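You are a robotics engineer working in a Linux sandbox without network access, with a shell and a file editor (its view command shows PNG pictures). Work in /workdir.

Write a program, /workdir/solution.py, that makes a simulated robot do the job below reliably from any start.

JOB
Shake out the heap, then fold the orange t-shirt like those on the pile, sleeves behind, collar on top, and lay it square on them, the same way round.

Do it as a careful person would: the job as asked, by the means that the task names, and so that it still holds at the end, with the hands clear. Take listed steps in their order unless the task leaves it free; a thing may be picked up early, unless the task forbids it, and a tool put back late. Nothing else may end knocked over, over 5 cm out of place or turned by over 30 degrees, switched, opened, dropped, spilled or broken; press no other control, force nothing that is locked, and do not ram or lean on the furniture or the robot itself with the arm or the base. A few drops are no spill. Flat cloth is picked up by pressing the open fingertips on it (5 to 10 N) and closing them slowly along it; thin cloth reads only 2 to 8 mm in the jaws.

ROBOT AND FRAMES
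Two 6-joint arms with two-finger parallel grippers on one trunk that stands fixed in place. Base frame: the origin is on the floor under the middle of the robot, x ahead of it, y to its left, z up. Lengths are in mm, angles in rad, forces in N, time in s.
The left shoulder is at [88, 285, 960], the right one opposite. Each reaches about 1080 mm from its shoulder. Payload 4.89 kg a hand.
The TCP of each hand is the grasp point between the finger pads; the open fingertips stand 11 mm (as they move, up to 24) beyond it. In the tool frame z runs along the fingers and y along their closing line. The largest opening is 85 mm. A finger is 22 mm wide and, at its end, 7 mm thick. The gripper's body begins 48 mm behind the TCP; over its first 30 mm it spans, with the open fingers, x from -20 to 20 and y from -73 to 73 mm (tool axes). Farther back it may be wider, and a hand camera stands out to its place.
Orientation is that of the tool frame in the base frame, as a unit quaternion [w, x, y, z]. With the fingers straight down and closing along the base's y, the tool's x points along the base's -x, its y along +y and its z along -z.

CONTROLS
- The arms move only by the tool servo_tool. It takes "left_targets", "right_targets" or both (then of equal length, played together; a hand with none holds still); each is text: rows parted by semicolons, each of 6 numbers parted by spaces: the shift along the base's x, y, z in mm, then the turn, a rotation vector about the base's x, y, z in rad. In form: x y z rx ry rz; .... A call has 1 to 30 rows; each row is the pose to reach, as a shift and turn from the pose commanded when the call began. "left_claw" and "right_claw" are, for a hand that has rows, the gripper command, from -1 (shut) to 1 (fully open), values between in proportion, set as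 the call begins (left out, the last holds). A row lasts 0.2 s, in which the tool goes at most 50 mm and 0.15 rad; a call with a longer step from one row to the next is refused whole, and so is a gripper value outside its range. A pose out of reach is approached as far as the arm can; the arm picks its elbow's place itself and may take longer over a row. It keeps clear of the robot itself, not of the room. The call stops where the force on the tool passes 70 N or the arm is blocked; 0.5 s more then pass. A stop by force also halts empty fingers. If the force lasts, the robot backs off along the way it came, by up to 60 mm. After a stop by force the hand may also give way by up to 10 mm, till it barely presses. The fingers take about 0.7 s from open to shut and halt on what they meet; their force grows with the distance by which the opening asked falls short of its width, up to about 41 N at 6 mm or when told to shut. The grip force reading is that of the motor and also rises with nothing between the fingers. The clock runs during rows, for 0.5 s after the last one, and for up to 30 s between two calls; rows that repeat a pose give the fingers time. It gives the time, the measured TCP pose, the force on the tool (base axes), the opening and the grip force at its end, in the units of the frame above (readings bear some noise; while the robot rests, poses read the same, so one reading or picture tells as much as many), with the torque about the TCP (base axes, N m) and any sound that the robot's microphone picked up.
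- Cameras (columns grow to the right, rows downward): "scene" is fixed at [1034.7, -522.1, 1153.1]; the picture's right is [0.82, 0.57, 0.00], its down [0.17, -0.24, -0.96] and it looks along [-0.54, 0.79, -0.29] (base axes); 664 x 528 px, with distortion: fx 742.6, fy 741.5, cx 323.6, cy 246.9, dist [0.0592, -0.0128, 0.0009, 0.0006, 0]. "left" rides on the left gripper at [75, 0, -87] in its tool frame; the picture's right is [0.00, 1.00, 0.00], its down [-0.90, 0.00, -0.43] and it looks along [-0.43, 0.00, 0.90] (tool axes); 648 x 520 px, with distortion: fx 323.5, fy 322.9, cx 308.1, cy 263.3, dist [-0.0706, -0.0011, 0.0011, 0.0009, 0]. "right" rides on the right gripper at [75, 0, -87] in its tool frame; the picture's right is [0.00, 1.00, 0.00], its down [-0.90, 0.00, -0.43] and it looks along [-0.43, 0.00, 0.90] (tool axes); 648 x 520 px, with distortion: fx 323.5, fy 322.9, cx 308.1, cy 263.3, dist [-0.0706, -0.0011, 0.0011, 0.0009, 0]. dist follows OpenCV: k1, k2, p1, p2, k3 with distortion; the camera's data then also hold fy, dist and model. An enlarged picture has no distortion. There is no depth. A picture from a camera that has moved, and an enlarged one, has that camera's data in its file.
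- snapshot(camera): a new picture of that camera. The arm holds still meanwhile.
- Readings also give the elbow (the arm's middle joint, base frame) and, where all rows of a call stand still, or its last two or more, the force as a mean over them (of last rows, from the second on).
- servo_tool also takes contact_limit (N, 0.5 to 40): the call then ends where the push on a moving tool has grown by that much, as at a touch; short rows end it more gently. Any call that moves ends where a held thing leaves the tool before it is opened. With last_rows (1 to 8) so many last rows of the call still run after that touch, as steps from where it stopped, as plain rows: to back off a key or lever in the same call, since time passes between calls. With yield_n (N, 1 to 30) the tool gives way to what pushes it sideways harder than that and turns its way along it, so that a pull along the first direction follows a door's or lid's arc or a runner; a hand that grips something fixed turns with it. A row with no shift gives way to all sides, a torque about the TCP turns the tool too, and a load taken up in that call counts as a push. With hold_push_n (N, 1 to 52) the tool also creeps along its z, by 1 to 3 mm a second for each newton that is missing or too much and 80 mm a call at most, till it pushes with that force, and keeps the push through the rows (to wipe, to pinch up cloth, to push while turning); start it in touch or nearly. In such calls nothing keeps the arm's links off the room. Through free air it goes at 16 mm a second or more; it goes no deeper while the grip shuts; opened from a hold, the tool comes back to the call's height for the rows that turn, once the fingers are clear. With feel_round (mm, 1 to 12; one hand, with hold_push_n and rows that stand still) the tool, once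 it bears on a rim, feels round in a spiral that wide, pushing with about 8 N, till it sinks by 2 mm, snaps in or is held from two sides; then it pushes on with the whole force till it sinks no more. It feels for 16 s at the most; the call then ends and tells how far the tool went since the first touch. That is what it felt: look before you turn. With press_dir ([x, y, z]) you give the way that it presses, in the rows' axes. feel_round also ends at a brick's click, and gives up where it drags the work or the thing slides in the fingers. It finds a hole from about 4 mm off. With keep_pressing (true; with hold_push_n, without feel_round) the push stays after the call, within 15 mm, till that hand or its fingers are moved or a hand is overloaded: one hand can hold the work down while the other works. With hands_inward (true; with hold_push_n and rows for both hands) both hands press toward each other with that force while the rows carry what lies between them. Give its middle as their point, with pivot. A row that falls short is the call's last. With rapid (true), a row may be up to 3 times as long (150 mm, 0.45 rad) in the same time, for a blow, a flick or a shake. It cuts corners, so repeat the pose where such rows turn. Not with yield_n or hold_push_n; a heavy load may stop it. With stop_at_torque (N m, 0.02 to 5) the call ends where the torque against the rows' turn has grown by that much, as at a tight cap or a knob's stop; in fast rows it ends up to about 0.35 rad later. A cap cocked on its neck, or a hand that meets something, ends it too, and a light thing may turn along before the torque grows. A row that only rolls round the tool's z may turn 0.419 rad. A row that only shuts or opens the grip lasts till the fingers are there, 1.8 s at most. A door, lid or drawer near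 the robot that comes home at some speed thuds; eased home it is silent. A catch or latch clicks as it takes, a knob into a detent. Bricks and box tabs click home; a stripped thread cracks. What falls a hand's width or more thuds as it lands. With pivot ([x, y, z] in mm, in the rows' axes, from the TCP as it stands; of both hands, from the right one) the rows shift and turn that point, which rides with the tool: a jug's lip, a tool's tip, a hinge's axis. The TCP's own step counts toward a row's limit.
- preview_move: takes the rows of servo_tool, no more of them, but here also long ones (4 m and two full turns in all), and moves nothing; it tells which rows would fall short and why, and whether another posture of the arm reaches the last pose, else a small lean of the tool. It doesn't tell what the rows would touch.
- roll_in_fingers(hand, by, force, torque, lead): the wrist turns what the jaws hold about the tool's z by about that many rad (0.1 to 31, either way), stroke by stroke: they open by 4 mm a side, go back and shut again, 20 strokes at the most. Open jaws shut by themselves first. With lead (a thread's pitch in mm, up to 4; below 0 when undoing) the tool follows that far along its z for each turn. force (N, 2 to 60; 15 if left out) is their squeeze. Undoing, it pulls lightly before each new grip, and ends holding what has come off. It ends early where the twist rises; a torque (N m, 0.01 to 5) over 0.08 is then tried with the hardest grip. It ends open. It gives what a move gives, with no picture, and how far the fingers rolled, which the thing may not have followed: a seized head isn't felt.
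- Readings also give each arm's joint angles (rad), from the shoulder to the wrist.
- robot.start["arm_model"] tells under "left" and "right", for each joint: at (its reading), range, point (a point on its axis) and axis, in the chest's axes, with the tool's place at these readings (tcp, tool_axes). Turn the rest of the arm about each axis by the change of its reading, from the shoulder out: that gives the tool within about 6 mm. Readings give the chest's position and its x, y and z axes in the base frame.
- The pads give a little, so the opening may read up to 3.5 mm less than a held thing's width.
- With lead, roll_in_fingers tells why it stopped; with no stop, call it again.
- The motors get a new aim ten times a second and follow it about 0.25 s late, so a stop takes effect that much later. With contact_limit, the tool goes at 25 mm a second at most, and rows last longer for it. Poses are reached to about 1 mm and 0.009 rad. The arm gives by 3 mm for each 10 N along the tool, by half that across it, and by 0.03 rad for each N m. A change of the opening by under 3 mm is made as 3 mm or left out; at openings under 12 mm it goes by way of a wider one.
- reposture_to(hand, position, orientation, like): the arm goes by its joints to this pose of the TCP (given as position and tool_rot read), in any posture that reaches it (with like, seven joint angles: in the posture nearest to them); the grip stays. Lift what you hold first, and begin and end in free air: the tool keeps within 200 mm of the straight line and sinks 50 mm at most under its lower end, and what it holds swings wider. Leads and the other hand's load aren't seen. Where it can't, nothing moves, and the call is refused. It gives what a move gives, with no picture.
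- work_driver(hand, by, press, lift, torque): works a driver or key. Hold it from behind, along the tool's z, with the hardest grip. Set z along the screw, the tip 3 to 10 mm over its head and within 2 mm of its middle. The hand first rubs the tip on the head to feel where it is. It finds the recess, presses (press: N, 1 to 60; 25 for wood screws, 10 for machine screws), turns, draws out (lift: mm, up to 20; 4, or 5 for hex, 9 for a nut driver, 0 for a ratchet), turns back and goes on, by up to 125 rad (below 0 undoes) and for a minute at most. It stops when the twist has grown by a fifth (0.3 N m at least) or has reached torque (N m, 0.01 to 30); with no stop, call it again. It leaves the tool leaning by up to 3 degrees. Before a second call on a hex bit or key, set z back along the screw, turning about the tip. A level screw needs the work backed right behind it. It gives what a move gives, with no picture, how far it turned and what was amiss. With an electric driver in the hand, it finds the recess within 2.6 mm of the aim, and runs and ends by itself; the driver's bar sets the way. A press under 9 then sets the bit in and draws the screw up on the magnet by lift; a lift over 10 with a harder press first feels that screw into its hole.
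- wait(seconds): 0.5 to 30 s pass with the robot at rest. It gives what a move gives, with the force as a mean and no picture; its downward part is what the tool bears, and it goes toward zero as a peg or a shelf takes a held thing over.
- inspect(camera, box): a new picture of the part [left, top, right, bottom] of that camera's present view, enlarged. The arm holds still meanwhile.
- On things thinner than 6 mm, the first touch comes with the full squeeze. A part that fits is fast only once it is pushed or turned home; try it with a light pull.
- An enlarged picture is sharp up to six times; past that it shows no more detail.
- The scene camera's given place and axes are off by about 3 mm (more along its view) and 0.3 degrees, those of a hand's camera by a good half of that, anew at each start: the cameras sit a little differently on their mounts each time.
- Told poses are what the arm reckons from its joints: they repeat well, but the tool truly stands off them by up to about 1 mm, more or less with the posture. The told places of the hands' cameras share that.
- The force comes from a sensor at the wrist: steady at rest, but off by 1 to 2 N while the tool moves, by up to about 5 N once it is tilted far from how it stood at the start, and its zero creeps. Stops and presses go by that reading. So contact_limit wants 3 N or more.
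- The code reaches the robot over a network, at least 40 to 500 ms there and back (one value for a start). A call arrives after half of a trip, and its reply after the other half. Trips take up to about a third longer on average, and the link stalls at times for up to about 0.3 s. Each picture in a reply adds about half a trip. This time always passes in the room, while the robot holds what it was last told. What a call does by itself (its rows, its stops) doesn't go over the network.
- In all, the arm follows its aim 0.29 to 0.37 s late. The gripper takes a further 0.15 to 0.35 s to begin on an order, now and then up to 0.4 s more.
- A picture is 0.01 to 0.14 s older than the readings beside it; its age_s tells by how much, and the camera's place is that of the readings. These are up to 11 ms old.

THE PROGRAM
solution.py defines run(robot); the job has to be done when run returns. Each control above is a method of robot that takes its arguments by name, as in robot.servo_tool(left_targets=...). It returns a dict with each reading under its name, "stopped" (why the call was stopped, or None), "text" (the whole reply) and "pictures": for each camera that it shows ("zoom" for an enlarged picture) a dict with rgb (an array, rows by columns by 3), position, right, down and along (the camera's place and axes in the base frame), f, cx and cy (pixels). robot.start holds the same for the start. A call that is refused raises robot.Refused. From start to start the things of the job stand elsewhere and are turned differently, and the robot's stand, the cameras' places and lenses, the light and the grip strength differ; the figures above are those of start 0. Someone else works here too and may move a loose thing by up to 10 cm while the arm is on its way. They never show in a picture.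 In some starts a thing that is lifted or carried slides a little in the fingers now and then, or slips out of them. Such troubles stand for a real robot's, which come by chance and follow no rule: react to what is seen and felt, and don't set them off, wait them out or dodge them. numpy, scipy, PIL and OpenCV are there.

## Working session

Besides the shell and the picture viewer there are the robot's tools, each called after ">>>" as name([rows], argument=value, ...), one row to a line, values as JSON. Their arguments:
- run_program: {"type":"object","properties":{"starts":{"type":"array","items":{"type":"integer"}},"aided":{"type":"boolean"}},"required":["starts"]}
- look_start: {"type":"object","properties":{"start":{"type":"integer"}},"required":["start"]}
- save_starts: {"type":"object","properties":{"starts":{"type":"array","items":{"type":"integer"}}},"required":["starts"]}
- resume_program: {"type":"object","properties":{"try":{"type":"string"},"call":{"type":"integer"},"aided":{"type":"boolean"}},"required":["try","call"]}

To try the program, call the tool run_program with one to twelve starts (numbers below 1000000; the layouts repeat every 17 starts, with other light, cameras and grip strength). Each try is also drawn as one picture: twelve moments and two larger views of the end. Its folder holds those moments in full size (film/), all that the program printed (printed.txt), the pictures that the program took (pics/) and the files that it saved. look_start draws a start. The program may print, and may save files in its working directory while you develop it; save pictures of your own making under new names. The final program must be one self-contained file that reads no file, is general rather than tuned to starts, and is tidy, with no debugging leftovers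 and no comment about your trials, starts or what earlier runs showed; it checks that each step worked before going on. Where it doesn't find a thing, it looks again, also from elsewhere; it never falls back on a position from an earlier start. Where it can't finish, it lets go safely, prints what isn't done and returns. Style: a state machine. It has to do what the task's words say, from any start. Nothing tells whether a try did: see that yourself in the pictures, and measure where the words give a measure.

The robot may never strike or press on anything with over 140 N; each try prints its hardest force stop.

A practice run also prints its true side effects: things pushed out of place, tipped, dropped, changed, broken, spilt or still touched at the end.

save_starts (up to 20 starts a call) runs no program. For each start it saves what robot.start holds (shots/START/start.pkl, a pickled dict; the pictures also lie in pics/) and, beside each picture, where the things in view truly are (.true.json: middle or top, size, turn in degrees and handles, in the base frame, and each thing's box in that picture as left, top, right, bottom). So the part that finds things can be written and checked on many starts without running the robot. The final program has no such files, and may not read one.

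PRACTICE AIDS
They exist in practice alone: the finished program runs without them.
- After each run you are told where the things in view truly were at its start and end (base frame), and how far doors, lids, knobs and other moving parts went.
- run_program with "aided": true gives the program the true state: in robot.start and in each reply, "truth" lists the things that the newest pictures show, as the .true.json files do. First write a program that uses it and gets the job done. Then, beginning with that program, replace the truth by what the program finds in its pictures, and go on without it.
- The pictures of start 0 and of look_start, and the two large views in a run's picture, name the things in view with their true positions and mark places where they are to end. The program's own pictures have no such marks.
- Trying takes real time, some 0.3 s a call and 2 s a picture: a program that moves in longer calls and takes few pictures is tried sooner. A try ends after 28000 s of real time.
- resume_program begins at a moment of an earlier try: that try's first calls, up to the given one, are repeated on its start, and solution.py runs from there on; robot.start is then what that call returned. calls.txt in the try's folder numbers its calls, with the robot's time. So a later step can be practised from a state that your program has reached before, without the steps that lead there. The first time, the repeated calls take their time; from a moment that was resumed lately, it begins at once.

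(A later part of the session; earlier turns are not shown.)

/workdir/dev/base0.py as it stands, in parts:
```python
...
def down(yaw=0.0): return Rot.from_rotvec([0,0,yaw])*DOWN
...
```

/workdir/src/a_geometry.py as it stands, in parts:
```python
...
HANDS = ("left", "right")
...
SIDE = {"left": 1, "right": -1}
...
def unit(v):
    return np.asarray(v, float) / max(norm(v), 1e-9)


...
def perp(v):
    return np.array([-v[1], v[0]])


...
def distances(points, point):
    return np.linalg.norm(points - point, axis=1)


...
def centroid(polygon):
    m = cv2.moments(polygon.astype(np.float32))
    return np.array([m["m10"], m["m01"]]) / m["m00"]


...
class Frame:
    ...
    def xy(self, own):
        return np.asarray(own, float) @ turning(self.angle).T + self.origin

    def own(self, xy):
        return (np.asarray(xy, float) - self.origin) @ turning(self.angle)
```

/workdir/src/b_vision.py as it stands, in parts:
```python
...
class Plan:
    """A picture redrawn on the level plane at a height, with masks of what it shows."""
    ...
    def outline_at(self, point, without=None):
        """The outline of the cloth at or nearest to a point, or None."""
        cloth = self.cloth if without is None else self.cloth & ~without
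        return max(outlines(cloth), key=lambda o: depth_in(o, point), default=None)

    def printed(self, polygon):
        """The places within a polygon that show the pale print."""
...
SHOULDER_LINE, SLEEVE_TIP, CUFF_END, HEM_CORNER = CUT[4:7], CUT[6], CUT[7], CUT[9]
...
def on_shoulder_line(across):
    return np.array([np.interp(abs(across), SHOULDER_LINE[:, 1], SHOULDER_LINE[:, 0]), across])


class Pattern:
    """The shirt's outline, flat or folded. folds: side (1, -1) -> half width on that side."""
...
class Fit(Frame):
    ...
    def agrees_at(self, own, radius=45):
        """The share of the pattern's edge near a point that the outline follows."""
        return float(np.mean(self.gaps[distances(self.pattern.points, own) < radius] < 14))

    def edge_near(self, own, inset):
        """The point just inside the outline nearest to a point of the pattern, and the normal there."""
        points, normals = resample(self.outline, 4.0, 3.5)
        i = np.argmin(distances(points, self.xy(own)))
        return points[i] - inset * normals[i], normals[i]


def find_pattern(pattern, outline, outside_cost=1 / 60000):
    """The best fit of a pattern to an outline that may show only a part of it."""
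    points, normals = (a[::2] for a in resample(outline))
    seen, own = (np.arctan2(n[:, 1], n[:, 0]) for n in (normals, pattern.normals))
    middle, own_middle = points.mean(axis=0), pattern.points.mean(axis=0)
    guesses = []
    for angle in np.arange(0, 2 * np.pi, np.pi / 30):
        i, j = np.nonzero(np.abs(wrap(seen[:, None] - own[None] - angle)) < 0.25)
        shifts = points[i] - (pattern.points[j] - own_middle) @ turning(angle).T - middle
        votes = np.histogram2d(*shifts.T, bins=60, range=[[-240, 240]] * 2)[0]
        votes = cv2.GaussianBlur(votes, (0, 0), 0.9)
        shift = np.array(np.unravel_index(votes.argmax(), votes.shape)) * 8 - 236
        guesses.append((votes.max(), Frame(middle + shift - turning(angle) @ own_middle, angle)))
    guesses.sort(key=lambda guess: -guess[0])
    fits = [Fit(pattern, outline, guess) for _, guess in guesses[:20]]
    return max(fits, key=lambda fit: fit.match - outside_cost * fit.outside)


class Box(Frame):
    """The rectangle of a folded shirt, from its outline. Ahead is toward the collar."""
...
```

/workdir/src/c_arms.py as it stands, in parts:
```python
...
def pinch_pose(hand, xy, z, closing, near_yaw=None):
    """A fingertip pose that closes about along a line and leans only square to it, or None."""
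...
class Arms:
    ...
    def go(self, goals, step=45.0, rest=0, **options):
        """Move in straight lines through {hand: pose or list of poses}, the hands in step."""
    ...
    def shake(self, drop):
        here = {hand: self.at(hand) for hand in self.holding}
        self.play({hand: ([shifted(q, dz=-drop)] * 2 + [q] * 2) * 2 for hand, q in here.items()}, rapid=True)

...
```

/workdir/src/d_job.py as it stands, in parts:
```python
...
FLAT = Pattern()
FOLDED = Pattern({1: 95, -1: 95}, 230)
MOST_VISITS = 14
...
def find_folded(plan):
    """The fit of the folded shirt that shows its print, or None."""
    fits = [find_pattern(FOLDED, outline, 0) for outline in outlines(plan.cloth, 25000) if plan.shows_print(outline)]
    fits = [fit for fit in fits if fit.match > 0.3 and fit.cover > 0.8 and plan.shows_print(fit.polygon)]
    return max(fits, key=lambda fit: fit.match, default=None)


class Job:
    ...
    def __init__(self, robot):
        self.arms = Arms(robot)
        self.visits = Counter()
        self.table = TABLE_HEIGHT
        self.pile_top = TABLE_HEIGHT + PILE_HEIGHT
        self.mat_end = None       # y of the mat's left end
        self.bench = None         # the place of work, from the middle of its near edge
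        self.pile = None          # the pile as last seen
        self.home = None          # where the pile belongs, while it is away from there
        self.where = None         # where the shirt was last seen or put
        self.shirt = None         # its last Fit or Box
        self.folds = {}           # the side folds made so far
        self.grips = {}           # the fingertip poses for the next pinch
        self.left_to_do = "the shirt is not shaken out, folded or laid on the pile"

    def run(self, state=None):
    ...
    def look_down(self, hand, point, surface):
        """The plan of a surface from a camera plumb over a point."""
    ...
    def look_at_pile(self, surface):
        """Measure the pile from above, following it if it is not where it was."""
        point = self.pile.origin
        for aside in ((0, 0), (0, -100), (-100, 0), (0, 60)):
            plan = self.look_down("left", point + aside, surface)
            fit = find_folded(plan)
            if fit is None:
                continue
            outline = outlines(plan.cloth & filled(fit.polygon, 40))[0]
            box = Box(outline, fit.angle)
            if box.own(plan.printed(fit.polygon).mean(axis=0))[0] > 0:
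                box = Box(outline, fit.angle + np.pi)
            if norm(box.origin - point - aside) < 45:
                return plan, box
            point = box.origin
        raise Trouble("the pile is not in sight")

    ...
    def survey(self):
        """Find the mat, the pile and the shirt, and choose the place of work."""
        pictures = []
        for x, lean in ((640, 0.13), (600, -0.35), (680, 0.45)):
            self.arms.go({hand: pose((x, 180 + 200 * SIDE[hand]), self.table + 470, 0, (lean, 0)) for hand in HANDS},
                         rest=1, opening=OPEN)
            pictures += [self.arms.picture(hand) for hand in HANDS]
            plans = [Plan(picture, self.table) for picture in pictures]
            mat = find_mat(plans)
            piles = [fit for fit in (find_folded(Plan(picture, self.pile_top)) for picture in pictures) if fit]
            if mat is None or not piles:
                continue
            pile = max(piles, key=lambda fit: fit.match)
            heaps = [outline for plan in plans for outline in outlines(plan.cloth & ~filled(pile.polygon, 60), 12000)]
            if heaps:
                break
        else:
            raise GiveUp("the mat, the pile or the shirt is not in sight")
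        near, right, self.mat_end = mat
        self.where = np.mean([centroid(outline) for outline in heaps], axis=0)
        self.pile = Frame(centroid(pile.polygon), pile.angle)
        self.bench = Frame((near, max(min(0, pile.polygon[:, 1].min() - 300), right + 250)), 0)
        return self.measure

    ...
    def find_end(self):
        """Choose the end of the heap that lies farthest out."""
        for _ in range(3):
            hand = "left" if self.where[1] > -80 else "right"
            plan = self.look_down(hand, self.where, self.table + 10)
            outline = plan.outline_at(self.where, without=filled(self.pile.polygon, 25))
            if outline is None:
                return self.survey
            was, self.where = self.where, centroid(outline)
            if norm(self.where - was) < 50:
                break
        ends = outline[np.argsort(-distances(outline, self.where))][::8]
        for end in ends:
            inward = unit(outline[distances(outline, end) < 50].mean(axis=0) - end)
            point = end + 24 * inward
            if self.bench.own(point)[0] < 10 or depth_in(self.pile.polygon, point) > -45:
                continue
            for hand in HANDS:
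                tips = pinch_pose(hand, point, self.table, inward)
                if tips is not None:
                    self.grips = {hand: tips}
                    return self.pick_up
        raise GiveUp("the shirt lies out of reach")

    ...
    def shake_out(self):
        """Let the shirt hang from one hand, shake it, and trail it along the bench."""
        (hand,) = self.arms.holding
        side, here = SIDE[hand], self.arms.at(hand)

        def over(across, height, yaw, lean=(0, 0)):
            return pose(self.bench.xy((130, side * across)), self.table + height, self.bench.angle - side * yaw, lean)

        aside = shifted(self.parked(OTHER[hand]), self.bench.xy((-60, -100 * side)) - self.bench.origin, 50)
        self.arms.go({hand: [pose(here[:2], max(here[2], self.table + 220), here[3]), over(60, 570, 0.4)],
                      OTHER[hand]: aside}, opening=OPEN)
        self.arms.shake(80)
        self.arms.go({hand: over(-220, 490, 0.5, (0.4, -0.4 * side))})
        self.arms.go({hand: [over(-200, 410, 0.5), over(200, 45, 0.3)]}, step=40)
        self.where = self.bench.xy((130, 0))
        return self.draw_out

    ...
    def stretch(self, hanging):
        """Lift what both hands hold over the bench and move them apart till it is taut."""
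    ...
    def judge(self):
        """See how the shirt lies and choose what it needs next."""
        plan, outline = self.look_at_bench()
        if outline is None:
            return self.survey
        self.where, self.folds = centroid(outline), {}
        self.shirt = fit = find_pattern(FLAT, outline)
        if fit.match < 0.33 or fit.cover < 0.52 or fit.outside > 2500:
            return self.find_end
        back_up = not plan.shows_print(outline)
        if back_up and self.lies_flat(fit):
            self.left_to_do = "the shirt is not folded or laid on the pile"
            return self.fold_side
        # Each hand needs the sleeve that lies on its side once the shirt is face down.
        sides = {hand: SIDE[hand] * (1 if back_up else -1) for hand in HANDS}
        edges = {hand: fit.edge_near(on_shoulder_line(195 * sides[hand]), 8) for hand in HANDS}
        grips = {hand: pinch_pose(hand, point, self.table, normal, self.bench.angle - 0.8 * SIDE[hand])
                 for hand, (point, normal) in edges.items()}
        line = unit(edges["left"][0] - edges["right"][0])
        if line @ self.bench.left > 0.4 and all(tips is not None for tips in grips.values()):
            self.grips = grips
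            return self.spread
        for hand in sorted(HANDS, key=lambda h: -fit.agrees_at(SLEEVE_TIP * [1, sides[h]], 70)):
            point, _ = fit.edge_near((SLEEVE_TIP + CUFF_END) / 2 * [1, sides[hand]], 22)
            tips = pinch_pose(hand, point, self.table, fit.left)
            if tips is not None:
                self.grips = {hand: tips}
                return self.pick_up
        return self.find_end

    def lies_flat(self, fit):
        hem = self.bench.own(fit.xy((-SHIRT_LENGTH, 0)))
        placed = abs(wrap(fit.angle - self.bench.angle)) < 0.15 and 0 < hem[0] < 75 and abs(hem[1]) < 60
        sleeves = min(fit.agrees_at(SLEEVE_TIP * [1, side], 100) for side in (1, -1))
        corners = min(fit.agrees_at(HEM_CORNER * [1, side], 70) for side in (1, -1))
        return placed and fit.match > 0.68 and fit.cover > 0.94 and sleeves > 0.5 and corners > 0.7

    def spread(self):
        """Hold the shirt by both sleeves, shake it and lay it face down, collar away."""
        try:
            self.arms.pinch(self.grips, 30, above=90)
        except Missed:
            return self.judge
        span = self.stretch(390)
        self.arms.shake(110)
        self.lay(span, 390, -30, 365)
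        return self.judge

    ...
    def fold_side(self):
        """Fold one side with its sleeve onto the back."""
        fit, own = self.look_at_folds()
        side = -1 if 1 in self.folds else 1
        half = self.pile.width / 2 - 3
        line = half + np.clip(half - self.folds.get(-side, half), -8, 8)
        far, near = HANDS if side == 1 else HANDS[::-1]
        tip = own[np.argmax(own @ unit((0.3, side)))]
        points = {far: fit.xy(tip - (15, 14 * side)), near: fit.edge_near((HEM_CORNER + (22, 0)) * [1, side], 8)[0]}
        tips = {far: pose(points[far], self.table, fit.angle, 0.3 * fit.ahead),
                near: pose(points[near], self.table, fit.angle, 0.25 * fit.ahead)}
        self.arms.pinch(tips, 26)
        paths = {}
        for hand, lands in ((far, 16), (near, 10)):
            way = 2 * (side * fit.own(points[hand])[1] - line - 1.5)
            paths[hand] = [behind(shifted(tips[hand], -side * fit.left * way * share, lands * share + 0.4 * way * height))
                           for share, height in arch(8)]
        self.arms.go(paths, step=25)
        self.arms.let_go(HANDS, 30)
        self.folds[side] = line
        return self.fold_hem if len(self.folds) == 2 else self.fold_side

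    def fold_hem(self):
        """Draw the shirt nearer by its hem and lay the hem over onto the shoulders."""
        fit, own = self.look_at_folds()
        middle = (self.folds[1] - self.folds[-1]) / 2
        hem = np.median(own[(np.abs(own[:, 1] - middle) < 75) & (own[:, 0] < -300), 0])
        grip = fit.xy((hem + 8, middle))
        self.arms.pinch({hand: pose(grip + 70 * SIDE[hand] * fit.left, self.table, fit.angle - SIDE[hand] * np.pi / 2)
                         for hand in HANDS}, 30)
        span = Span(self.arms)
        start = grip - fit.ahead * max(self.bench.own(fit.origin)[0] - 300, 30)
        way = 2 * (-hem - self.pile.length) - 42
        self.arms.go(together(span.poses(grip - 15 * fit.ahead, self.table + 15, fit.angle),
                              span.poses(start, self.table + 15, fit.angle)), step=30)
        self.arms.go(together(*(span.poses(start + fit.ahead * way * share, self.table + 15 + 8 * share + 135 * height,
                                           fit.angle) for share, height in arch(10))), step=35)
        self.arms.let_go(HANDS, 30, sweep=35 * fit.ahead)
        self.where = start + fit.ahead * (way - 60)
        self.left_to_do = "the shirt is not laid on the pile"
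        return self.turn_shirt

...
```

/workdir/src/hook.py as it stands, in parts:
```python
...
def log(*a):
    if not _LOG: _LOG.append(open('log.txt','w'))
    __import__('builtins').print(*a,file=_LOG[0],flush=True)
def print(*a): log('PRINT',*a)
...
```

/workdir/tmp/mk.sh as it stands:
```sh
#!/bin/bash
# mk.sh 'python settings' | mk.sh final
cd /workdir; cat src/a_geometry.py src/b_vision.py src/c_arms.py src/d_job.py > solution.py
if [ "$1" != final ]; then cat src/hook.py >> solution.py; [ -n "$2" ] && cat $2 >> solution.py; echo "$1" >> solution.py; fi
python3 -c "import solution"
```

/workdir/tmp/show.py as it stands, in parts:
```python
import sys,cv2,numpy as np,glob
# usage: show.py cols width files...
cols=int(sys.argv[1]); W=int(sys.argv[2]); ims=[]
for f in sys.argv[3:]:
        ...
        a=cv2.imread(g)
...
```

View /workdir/tmp/b.png

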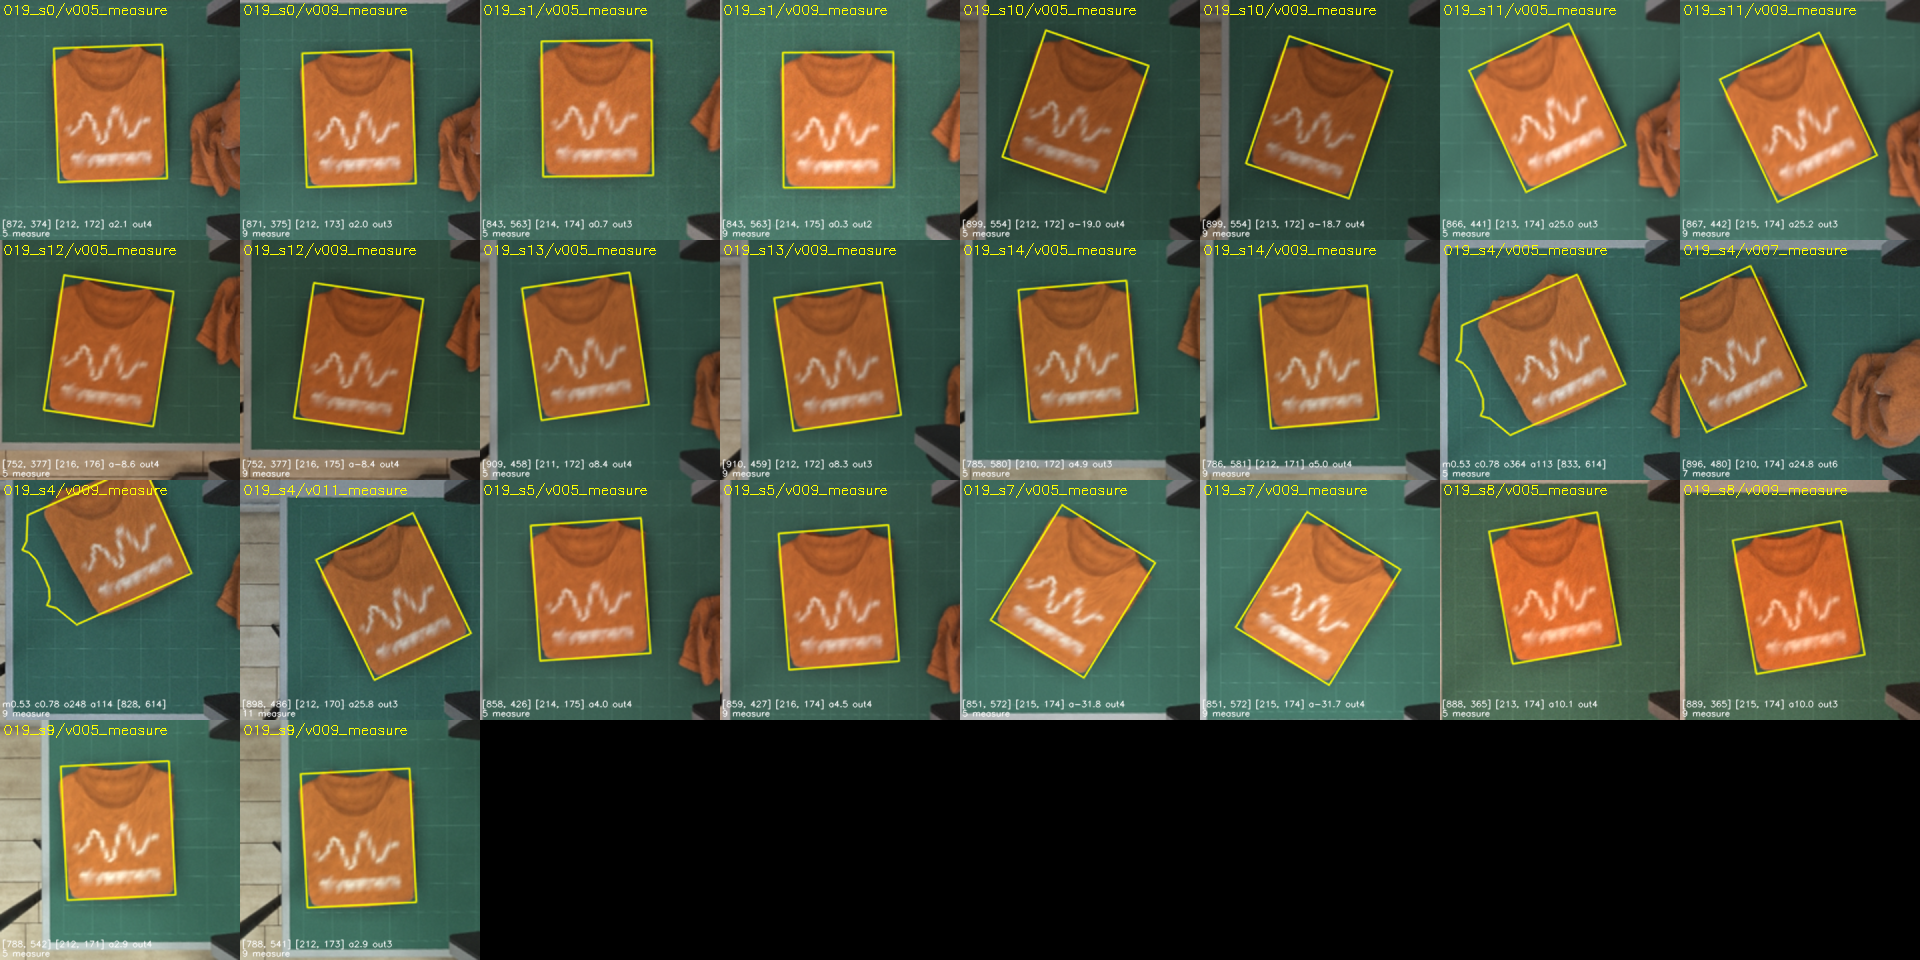

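View /workdir/tmp/a.png

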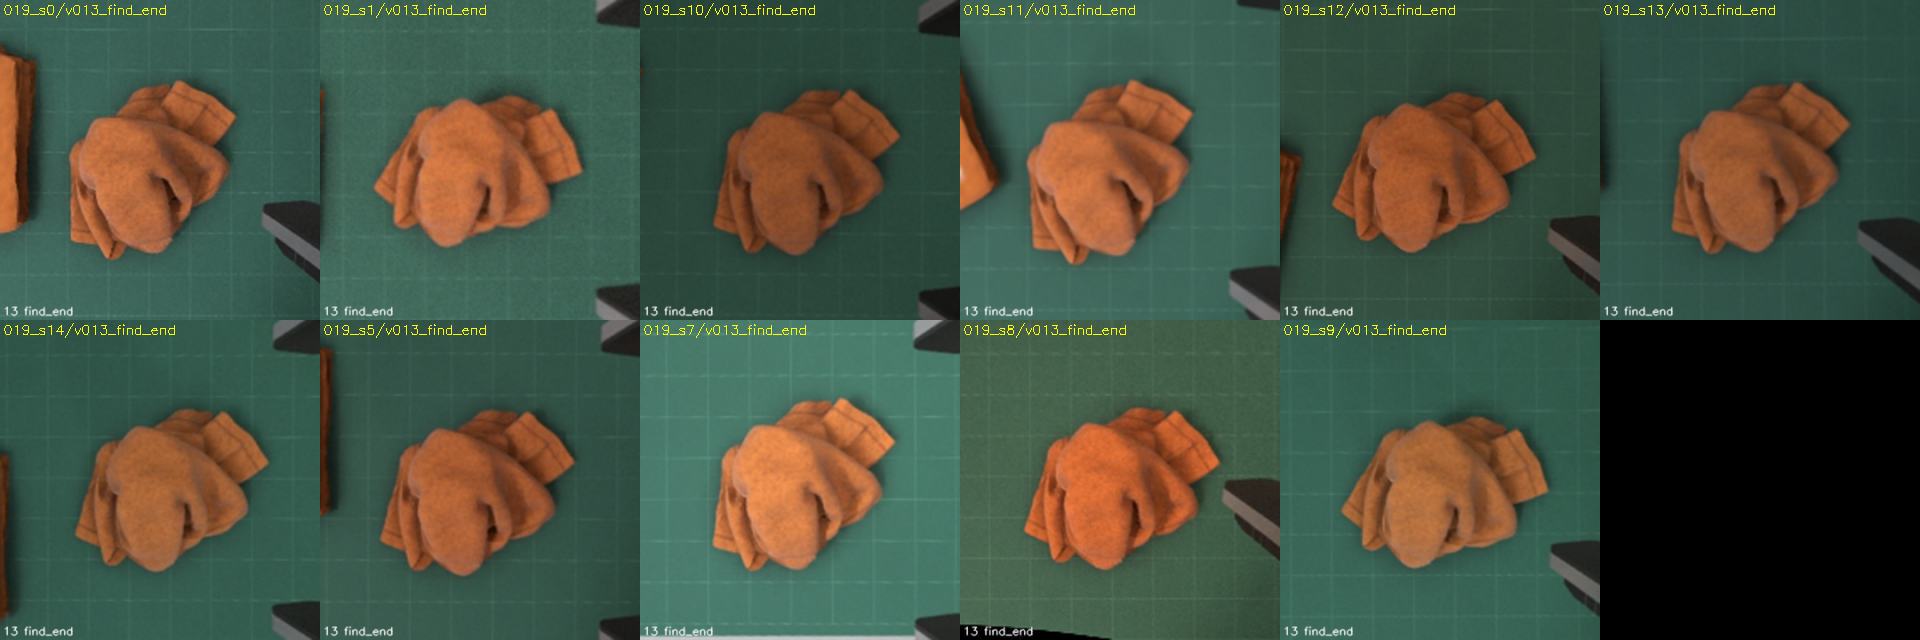

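```bash
cd /workdir; python3 - <<'E'
p='src/b_vision.py'; s=open(p).read()
s=s.replace("def find_pattern(pattern, outline, outside_cost=1 / 60000):","def find_pattern(pattern, outline):")
s=s.replace("fit.match - outside_cost * fit.outside","fit.match + fit.cover - fit.outside / 90000")
open(p,'w').write(s)
p='src/d_job.py'; s=open(p).read()
s=s.replace("FOLDED = Pattern({1: 95, -1: 95}, 230)","FOLDED = Pattern({1: 89, -1: 89}, 220)")
s=s.replace("find_pattern(FOLDED, outline, 0)","find_pattern(FOLDED, outline)")
s=s.replace("plan = self.look_down(\"left\", point + aside, surface)","plan = self.look_down(\"left\", point + aside, surface - 12)")
s=s.replace("find_folded(Plan(picture, self.pile_top))","find_folded(Plan(picture, self.pile_top - 20))")
open(p,'w').write(s)
E
tmp/mk.sh final; cat > tmp/off.py <<'E'
import sys,json,glob,math,cv2,numpy as np
sys.path.insert(0,'/workdir')
exec(''.join(open(f'/workdir/src/{f}.py').read() for f in('a_geometry','b_vision','c_arms','d_job')))
def I(v): return np.round(v).astype(int).tolist()
def pic(path):
    d=json.load(open(path[:-4]+'.json')); d['rgb']=cv2.imread(path)[:,:,::-1].copy(); return d
E
python3 - <<'E'
exec(open('/workdir/tmp/off.py').read())
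for d in sorted(glob.glob('/workdir/runs/019_*')):
    g=sorted(glob.glob(d+'/pics/*left.png')); out=[]
    for f,z in ((g[1],752),(g[2],759)):
        p=Plan(pic(f),z); fit=find_folded(p); out.append(fit and (round(fit.match,2),round(fit.cover,2),I(centroid(fit.polygon)),round(math.degrees(fit.angle))))
    b=Box(fit.outline,fit.angle); pr=b.own(p.printed(fit.polygon))
    p=Plan(pic(g[-1]),740); o=p.outline_at(pic(g[-1])['position'][:2]); c=centroid(o); r=distances(o,c); e=o[np.argmax(r)]; r2=r[(o-c)@(e-c)<0].max()
    print(d[-8:],out,I(b.size),I(pr.mean(0)),len(pr)*4,'heap',I(c),I(e-c),round(r.max()),round(r2))
E
```

```text
9_start0 [(0.89, np.float64(0.98), [869, 373], 2), (0.9, np.float64(0.98), [868, 374], 2)] [218, 177] [-48, 0] 3376 heap [839, 142] [-83, 90] 122 122
9_start1 [(0.78, np.float64(0.99), [839, 569], 2), (0.9, np.float64(0.99), [840, 563], 0)] [220, 180] [-48, 0] 3220 heap [844, 277] [-26, 121] 123 122
_start10 [(0.74, np.float64(1.0), [900, 555], -19), (0.9, np.float64(0.98), [895, 555], -19)] [218, 178] [-48, 0] 2984 heap [835, 234] [-65, 104] 122 122
_start11 [(0.87, np.float64(0.98), [865, 437], 25), (0.9, np.float64(0.99), [863, 439], 25)] [220, 180] [-48, 1] 3356 heap [826, 195] [-90, 85] 124 123
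_start12 [(0.85, np.float64(0.99), [751, 377], -8), (0.88, np.float64(0.99), [747, 378], -9)] [222, 181] [-49, 0] 2420 heap [813, 108] [-39, 118] 124 123
_start13 [(0.88, np.float64(0.98), [903, 454], 8), (0.91, np.float64(0.98), [905, 457], 8)] [218, 178] [-47, 1] 3272 heap [852, 174] [-74, 98] 123 121
_start14 [(0.83, np.float64(0.99), [782, 584], 6), (0.9, np.float64(0.97), [781, 580], 5)] [217, 176] [-47, 0] 3460 heap [851, 292] [-59, 110] 124 120
9_start4 [(0.86, np.float64(0.96), [891, 480], 25), (0.9, np.float64(0.97), [894, 482], 25)] [216, 176] [-47, 1] 3964 heap [896, 480] [-62, -118] 133 130
9_start5 [(0.84, np.float64(0.99), [859, 424], 4), (0.9, np.float64(0.99), [854, 426], 4)] [221, 180] [-49, 0] 3056 heap [791, 162] [-59, 110] 125 123
9_start7 [(0.73, np.float64(0.99), [850, 570], -31), (0.9, np.float64(0.98), [847, 574], -32)] [222, 179] [-49, 0] 3800 heap [827, 230] [-75, 100] 125 122
9_start8 [(0.85, np.float64(0.99), [889, 363], 10), (0.9, np.float64(0.98), [884, 364], 10)] [220, 180] [-51, 1] 1524 heap [798, 30] [-52, 112] 123 122
9_start9 [(0.85, np.float64(0.99), [787, 546], 4), (0.91, np.float64(0.98), [784, 541], 3)] [219, 178] [-48, 1] 3612 heap [874, 193] [-36, 127] 132 116
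```

```bash
cd /workdir; python3 - <<'E'
p='src/d_job.py'; s=open(p).read()
s=s.replace('''"""Choose the end of the heap that lies farthest out."""''','''"""Choose the end of the heap that lies farthest out, on the side away from the pile."""''')
s=s.replace("ends = outline[np.argsort(-distances(outline, self.where))][::8]","ends = outline[np.argsort(-distances(outline, self.where) - 0.15 * distances(outline, self.pile.origin))][::8]")
s=s.replace("half = self.pile.width / 2 - 3","half = self.pile.width / 2 - 1")
s=s.replace("way = 2 * (-hem - self.pile.length) - 42","way = 2 * (-hem - self.pile.length) - 62")
open(p,'w').write(s)
E
tmp/mk.sh "STOP={'recover':0}; LIMIT=330"; cat > tmp/rep.sh <<'E'
#!/bin/bash
# rep.sh run-glob [lines]
cd /workdir; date; for d in runs/$1; do echo "#### $d"; sed 's/(.* hand): the force on the tool changed by as much as was a[s]*/TOUCH/' $d/log.txt | grep -v "${3:-^zzz}" | cut -c1-170 | tail -${2:-100}; done
python3 tmp/show.py 6 320 "runs/$1/v*.png"
E
```

```text
(no output)
```

>>> run_program(starts=[26,24])

```text
start 26: the program ran to its end; ended at 353 s after 125 calls; force stops 0; side effects: none; picture: runs/020_start26/film.png
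truly, at the start (base frame, mm): orange t-shirt middle [863.0, 207.0, 762.0], its own corners (two of the hem, then the upper outer ends) [[789.0, 235.0, 731.0], [859.0, 213.0, 731.0], [869.0, 97.0, 731.0], [844.0, 300.0, 731.0]], the middle of its top edge [931.0, 153.0, 735.0], 21% lying open; folded orange t-shirt middle [788.0, 544.0, 761.0], turned -87.0 degrees; folded orange t-shirt middle [799.0, 538.0, 740.0], turned -90.0 degrees
truly, at the end (base frame, mm): orange t-shirt middle [869.0, 1.0, 735.0], its own corners (two of the hem, then the upper outer ends) [[688.0, -185.0, 732.0], [651.0, 129.0, 738.0], [954.0, 257.0, 737.0], [926.0, -216.0, 731.0]], the middle of its top edge [882.0, 31.0, 736.0], 74% lying open; duster middle [1132.0, -63.0, 747.0], its own corners [[1091.0, 54.0, 732.0], [1140.0, -21.0, 731.0], [1183.0, -157.0, 731.0], [1151.0, 3.0, 733.0]], 22% lying open; box leaflet middle [1192.0, -400.0, 863.0], turned -90.0 degrees; folded orange t-shirt middle [799.0, 538.0, 740.0], turned -90.0 degrees; folded orange t-shirt middle [788.0, 544.0, 761.0], turned -87.0 degrees

start 24: the program ran to its end; ended at 350 s after 141 calls; force stops 0; side effects: none; picture: runs/020_start24/film.png
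truly, at the start (base frame, mm): orange t-shirt middle [826.0, 234.0, 762.0], its own corners (two of the hem, then the upper outer ends) [[747.0, 229.0, 731.0], [819.0, 238.0, 731.0], [876.0, 136.0, 731.0], [770.0, 311.0, 731.0]], the middle of its top edge [910.0, 212.0, 735.0], 21% lying open
truly, at the end (base frame, mm): orange t-shirt middle [926.0, 6.0, 735.0], its own corners (two of the hem, then the upper outer ends) [[741.0, -177.0, 734.0], [711.0, 141.0, 738.0], [1018.0, 256.0, 745.0], [994.0, -218.0, 733.0]], the middle of its top edge [943.0, 28.0, 736.0], 73% lying open; box leaflet middle [1242.0, -300.0, 863.0], turned -90.0 degrees; duster middle [1182.0, 37.0, 747.0], its own corners [[1141.0, 154.0, 732.0], [1190.0, 79.0, 731.0], [1233.0, -57.0, 731.0], [1201.0, 103.0, 733.0]], 22% lying open; folded orange t-shirt middle [856.0, 564.0, 740.0], turned -125.0 degrees; folded orange t-shirt middle [854.0, 571.0, 761.0], turned -122.0 degrees
```

```bash
cd /workdir; tmp/rep.sh '020_*' 150 '^[0-9]'
```

```text
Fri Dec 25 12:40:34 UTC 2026
#### runs/020_start24
== survey (after call 0) table 730.0 top 772.0 
   fit m0.74 c0.99 o1244 a-29 [958, 520]
== measure (after call 3) table 730.0 top 772.0 
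   fit m0.91 c0.97 o0 a-32 [949, 508]
   box [855, 569] [218, 176] a-31.9 out3
   fit m0.91 c0.97 o0 a-32 [950, 508]
   box [855, 569] [219, 177] a-31.8 out4
== find_end (after call 11) table 730.4 top 770.8 
== pick_up (after call 13) table 730.4 top 770.8 
== shake_out (after call 17) table 730.4 top 770.8 
== draw_out (after call 21) table 730.4 top 770.8 
== judge (after call 31) table 730.4 top 770.8 
   fit m0.54 c0.75 o384 a179 [525, -8]
== spread (after call 33) table 730.4 top 770.8 
== judge (after call 42) table 730.4 top 770.8 
   fit m0.55 c0.77 o976 a3 [1160, 1]
== spread (after call 44) table 730.4 top 770.8 
== judge (after call 53) table 730.4 top 770.8 
   fit m0.56 c0.76 o812 a4 [1152, 8]
== spread (after call 55) table 730.4 top 770.8 
== judge (after call 64) table 730.4 top 770.8 
   fit m0.54 c0.76 o1152 a2 [1154, -3]
== spread (after call 66) table 730.4 top 770.8 
== judge (after call 75) table 730.4 top 770.8 
   fit m0.55 c0.76 o1124 a4 [1154, 18]
== spread (after call 77) table 730.4 top 770.8 
== judge (after call 86) table 730.4 top 770.8 
   fit m0.53 c0.76 o1172 a2 [1154, -10]
== spread (after call 88) table 730.4 top 770.8 
== judge (after call 97) table 730.4 top 770.8 
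   fit m0.53 c0.76 o1304 a3 [1155, 0]
== spread (after call 99) table 730.4 top 770.8 
== judge (after call 108) table 730.4 top 770.8 
   fit m0.55 c0.76 o1224 a5 [1153, 13]
== spread (after call 110) table 730.4 top 770.8 
== judge (after call 119) table 730.4 top 770.8 
   fit m0.53 c0.75 o1372 a3 [1155, -3]
== spread (after call 121) table 730.4 top 770.8 
== judge (after call 130) table 730.4 top 770.8 
   fit m0.52 c0.75 o1376 a3 [1156, -7]
== spread (after call 132) table 730.4 top 770.8 
== judge (after call 141) table 730.4 top 770.8 
stop at judge
#### runs/020_start26
== survey (after call 0) table 730.0 top 772.0 
   fit m0.81 c0.99 o492 a3 [901, 556]
   fit m0.62 c0.91 o3248 a176 [667, 529]
== measure (after call 3) table 730.0 top 772.0 
   fit m0.90 c0.98 o0 a2 [901, 550]
   box [788, 546] [220, 179] a2.6 out4
   fit m0.90 c0.98 o0 a2 [901, 550]
   box [789, 546] [222, 179] a2.9 out4
== find_end (after call 11) table 729.4 top 771.0 
== pick_up (after call 13) table 729.4 top 771.0 
== shake_out (after call 17) table 729.4 top 771.0 
== draw_out (after call 21) table 729.4 top 771.0 
== judge (after call 31) table 729.4 top 771.0 
   fit m0.54 c0.73 o304 a172 [469, 41]
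== spread (after call 33) table 729.4 top 771.0 
== judge (after call 42) table 729.4 top 771.0 
   fit m0.54 c0.73 o484 a6 [1122, 15]
== spread (after call 44) table 729.4 top 771.0 
== judge (after call 48) table 729.4 top 771.0 
   fit m0.49 c0.72 o888 a7 [1130, 19]
== spread (after call 50) table 729.4 top 771.0 
== judge (after call 59) table 729.4 top 771.0 
   fit m0.46 c0.73 o2392 a5 [1109, 0]
== spread (after call 61) table 729.4 top 771.0 
== judge (after call 70) table 729.4 top 771.0 
   fit m0.49 c0.73 o2488 a7 [1110, 22]
== spread (after call 72) table 729.4 top 771.0 
== judge (after call 81) table 729.4 top 771.0 
   fit m0.50 c0.74 o2232 a7 [1110, 19]
== spread (after call 83) table 729.4 top 771.0 
== judge (after call 92) table 729.4 top 771.0 
   fit m0.49 c0.74 o2052 a3 [1110, -6]
== spread (after call 94) table 729.4 top 771.0 
== judge (after call 103) table 729.4 top 771.0 
   fit m0.50 c0.74 o2072 a4 [1106, 10]
== spread (after call 105) table 729.4 top 771.0 
== judge (after call 114) table 729.4 top 771.0 
   fit m0.51 c0.75 o1852 a3 [1104, -1]
== spread (after call 116) table 729.4 top 771.0 
== judge (after call 125) table 729.4 top 771.0 
stop at judge
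```

View /workdir/tmp/a.png

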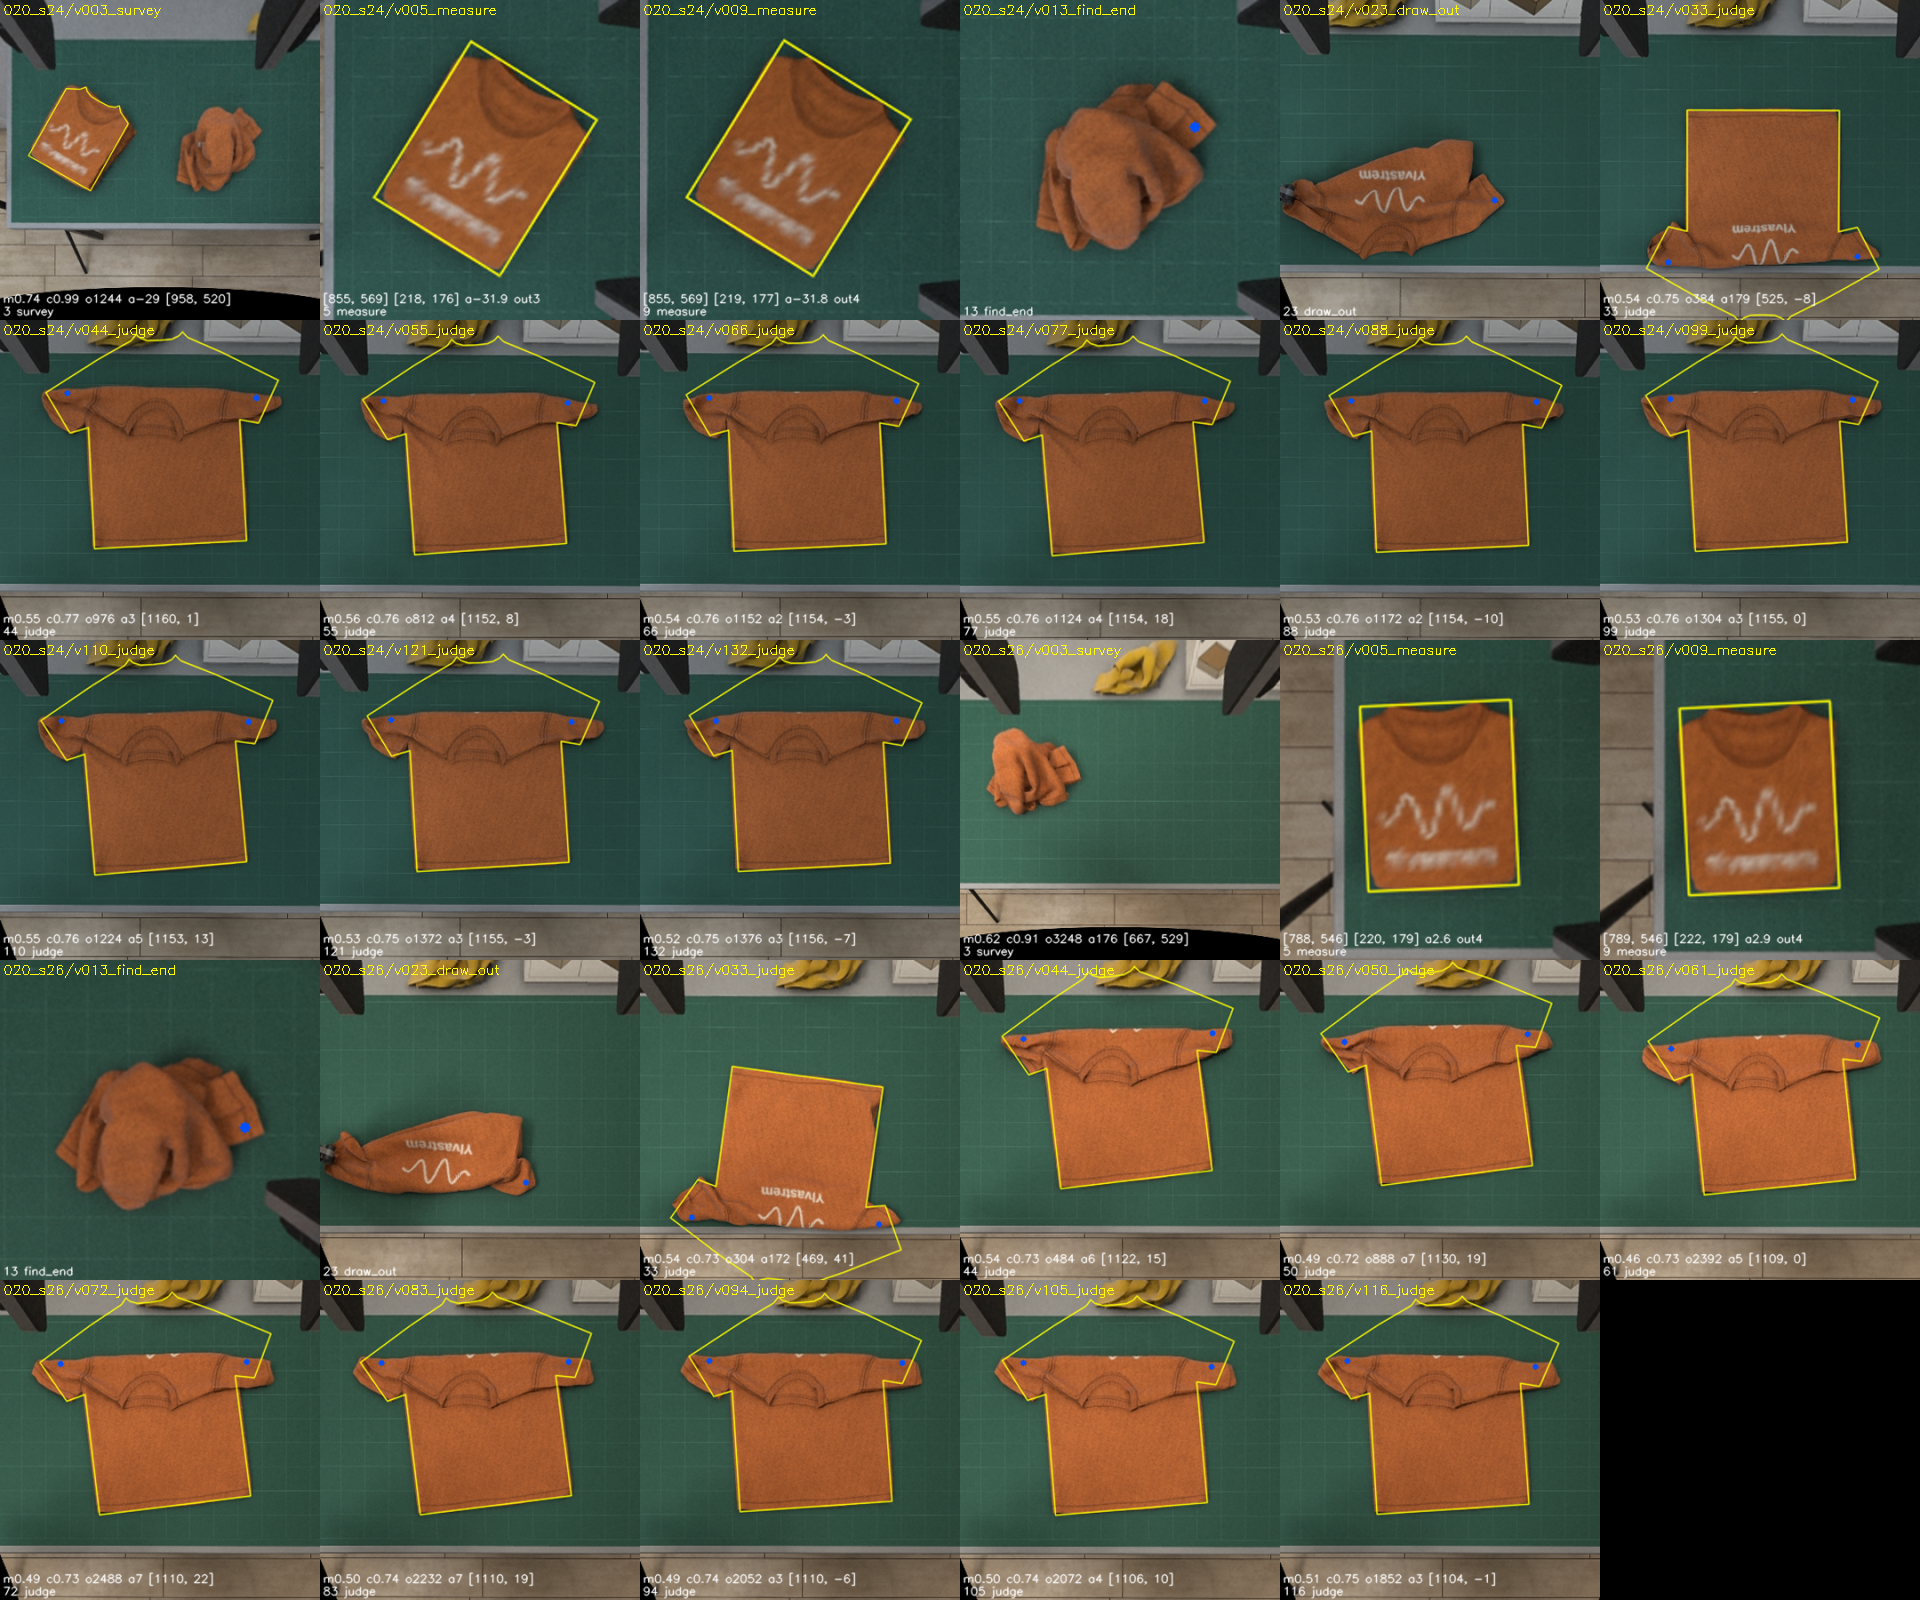

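```bash
cd /workdir; python3 - <<'E'
p='src/d_job.py'; s=open(p).read()
a=s.index("        # Each hand needs the sleeve"); b=s.index("    def lies_flat")
s=s[:a]+'''        # Each hand needs the half of the shirt that lies on its side once the shirt is face down.
        sides = {hand: SIDE[hand] * (1 if back_up else -1) for hand in HANDS}
        self.grips = self.sleeve_grips(fit, sides)
        if self.grips and self.spreads < 3:
            return self.spread
        self.grips = self.corner_grip(fit, sides)
        return self.pick_up if self.grips else self.find_end

    def sleeve_grips(self, fit, sides):
        """Pinches on the tops of both sleeves, if the shoulders lie open and the hands need not cross."""
        if max(fit.agrees_at(on_shoulder_line(70 * side), 70) for side in (1, -1)) < 0.6:
            return None
        edges = {hand: fit.edge_near(on_shoulder_line(P['sleeve'] * sides[hand]), 8) for hand in HANDS}
        if unit(edges["left"][0] - edges["right"][0]) @ self.bench.left < 0.4:
            return None
        grips = {hand: pinch_pose(hand, point, self.table, normal, self.bench.angle - 0.8 * SIDE[hand])
                 for hand, (point, normal) in edges.items()}
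        return grips if all(tips is not None for tips in grips.values()) else None

    def corner_grip(self, fit, sides):
        """A pinch on a corner of the hem, if one lies open."""
        seen = {hand: fit.agrees_at(HEM_CORNER * [1, sides[hand]]) for hand in HANDS}
        for hand in sorted(HANDS, key=seen.get, reverse=True):
            point, normal = fit.edge_near(HEM_CORNER * [1, sides[hand]], 18)
            tips = pinch_pose(hand, point, self.table, perp(normal))
            if seen[hand] > 0.4 and tips is not None:
                return {hand: tips}
        return None

'''+s[b:]
s=s.replace("""        self.grips = {}           # the fingertip poses for the next pinch
""","""        self.grips = {}           # the fingertip poses for the next pinch
        self.spreads = 0          # how often it was spread since it was last shaken out
""")
s=s.replace("""        span = self.stretch(390)
""","""        self.spreads += 1
        span = self.stretch(390)
""")
s=s.replace("""        self.arms.shake(80)
        self.arms.go({hand: over(-220, 490, 0.5, (0.4, -0.4 * side))})
        self.arms.go({hand: [over(-200, 410, 0.5), over(200, 45, 0.3)]}, step=40)
        self.where = self.bench.xy((130, 0))
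""","""        self.arms.shake(80)
        self.arms.go({hand: over(P['start'], P['high'], 0.5, (0.4, -0.5 * side))}, rest=2)
        self.arms.go({hand: [over(P['start'] + 30, 410, 0.5), over(0, 170, 0.4), over(P['end'], 45, 0.3)]}, step=40)
        self.where, self.spreads = self.bench.xy((130, 0)), 0
""")
s=s.replace("point = end + 24 * inward","point = end + P['in'] * inward")
open(p,'w').write(s)
E
cat > tmp/x.py <<'E'
START=int(_os.getcwd().split('start')[-1].split('_')[0]) if 'start' in _os.getcwd() else 0
P={'start':-330,'high':540,'end':235,'in':24,'sleeve':195}
P.update([{}, {'in':42}, {'start':-260,'high':560,'end':235,'in':32,'sleeve':170}][START%3])
E
tmp/mk.sh "STOP={'recover':0,'fold_side':0,'pick_up':2,'spread':2}; LIMIT=160" tmp/x.py
```

```text
(no output)
```

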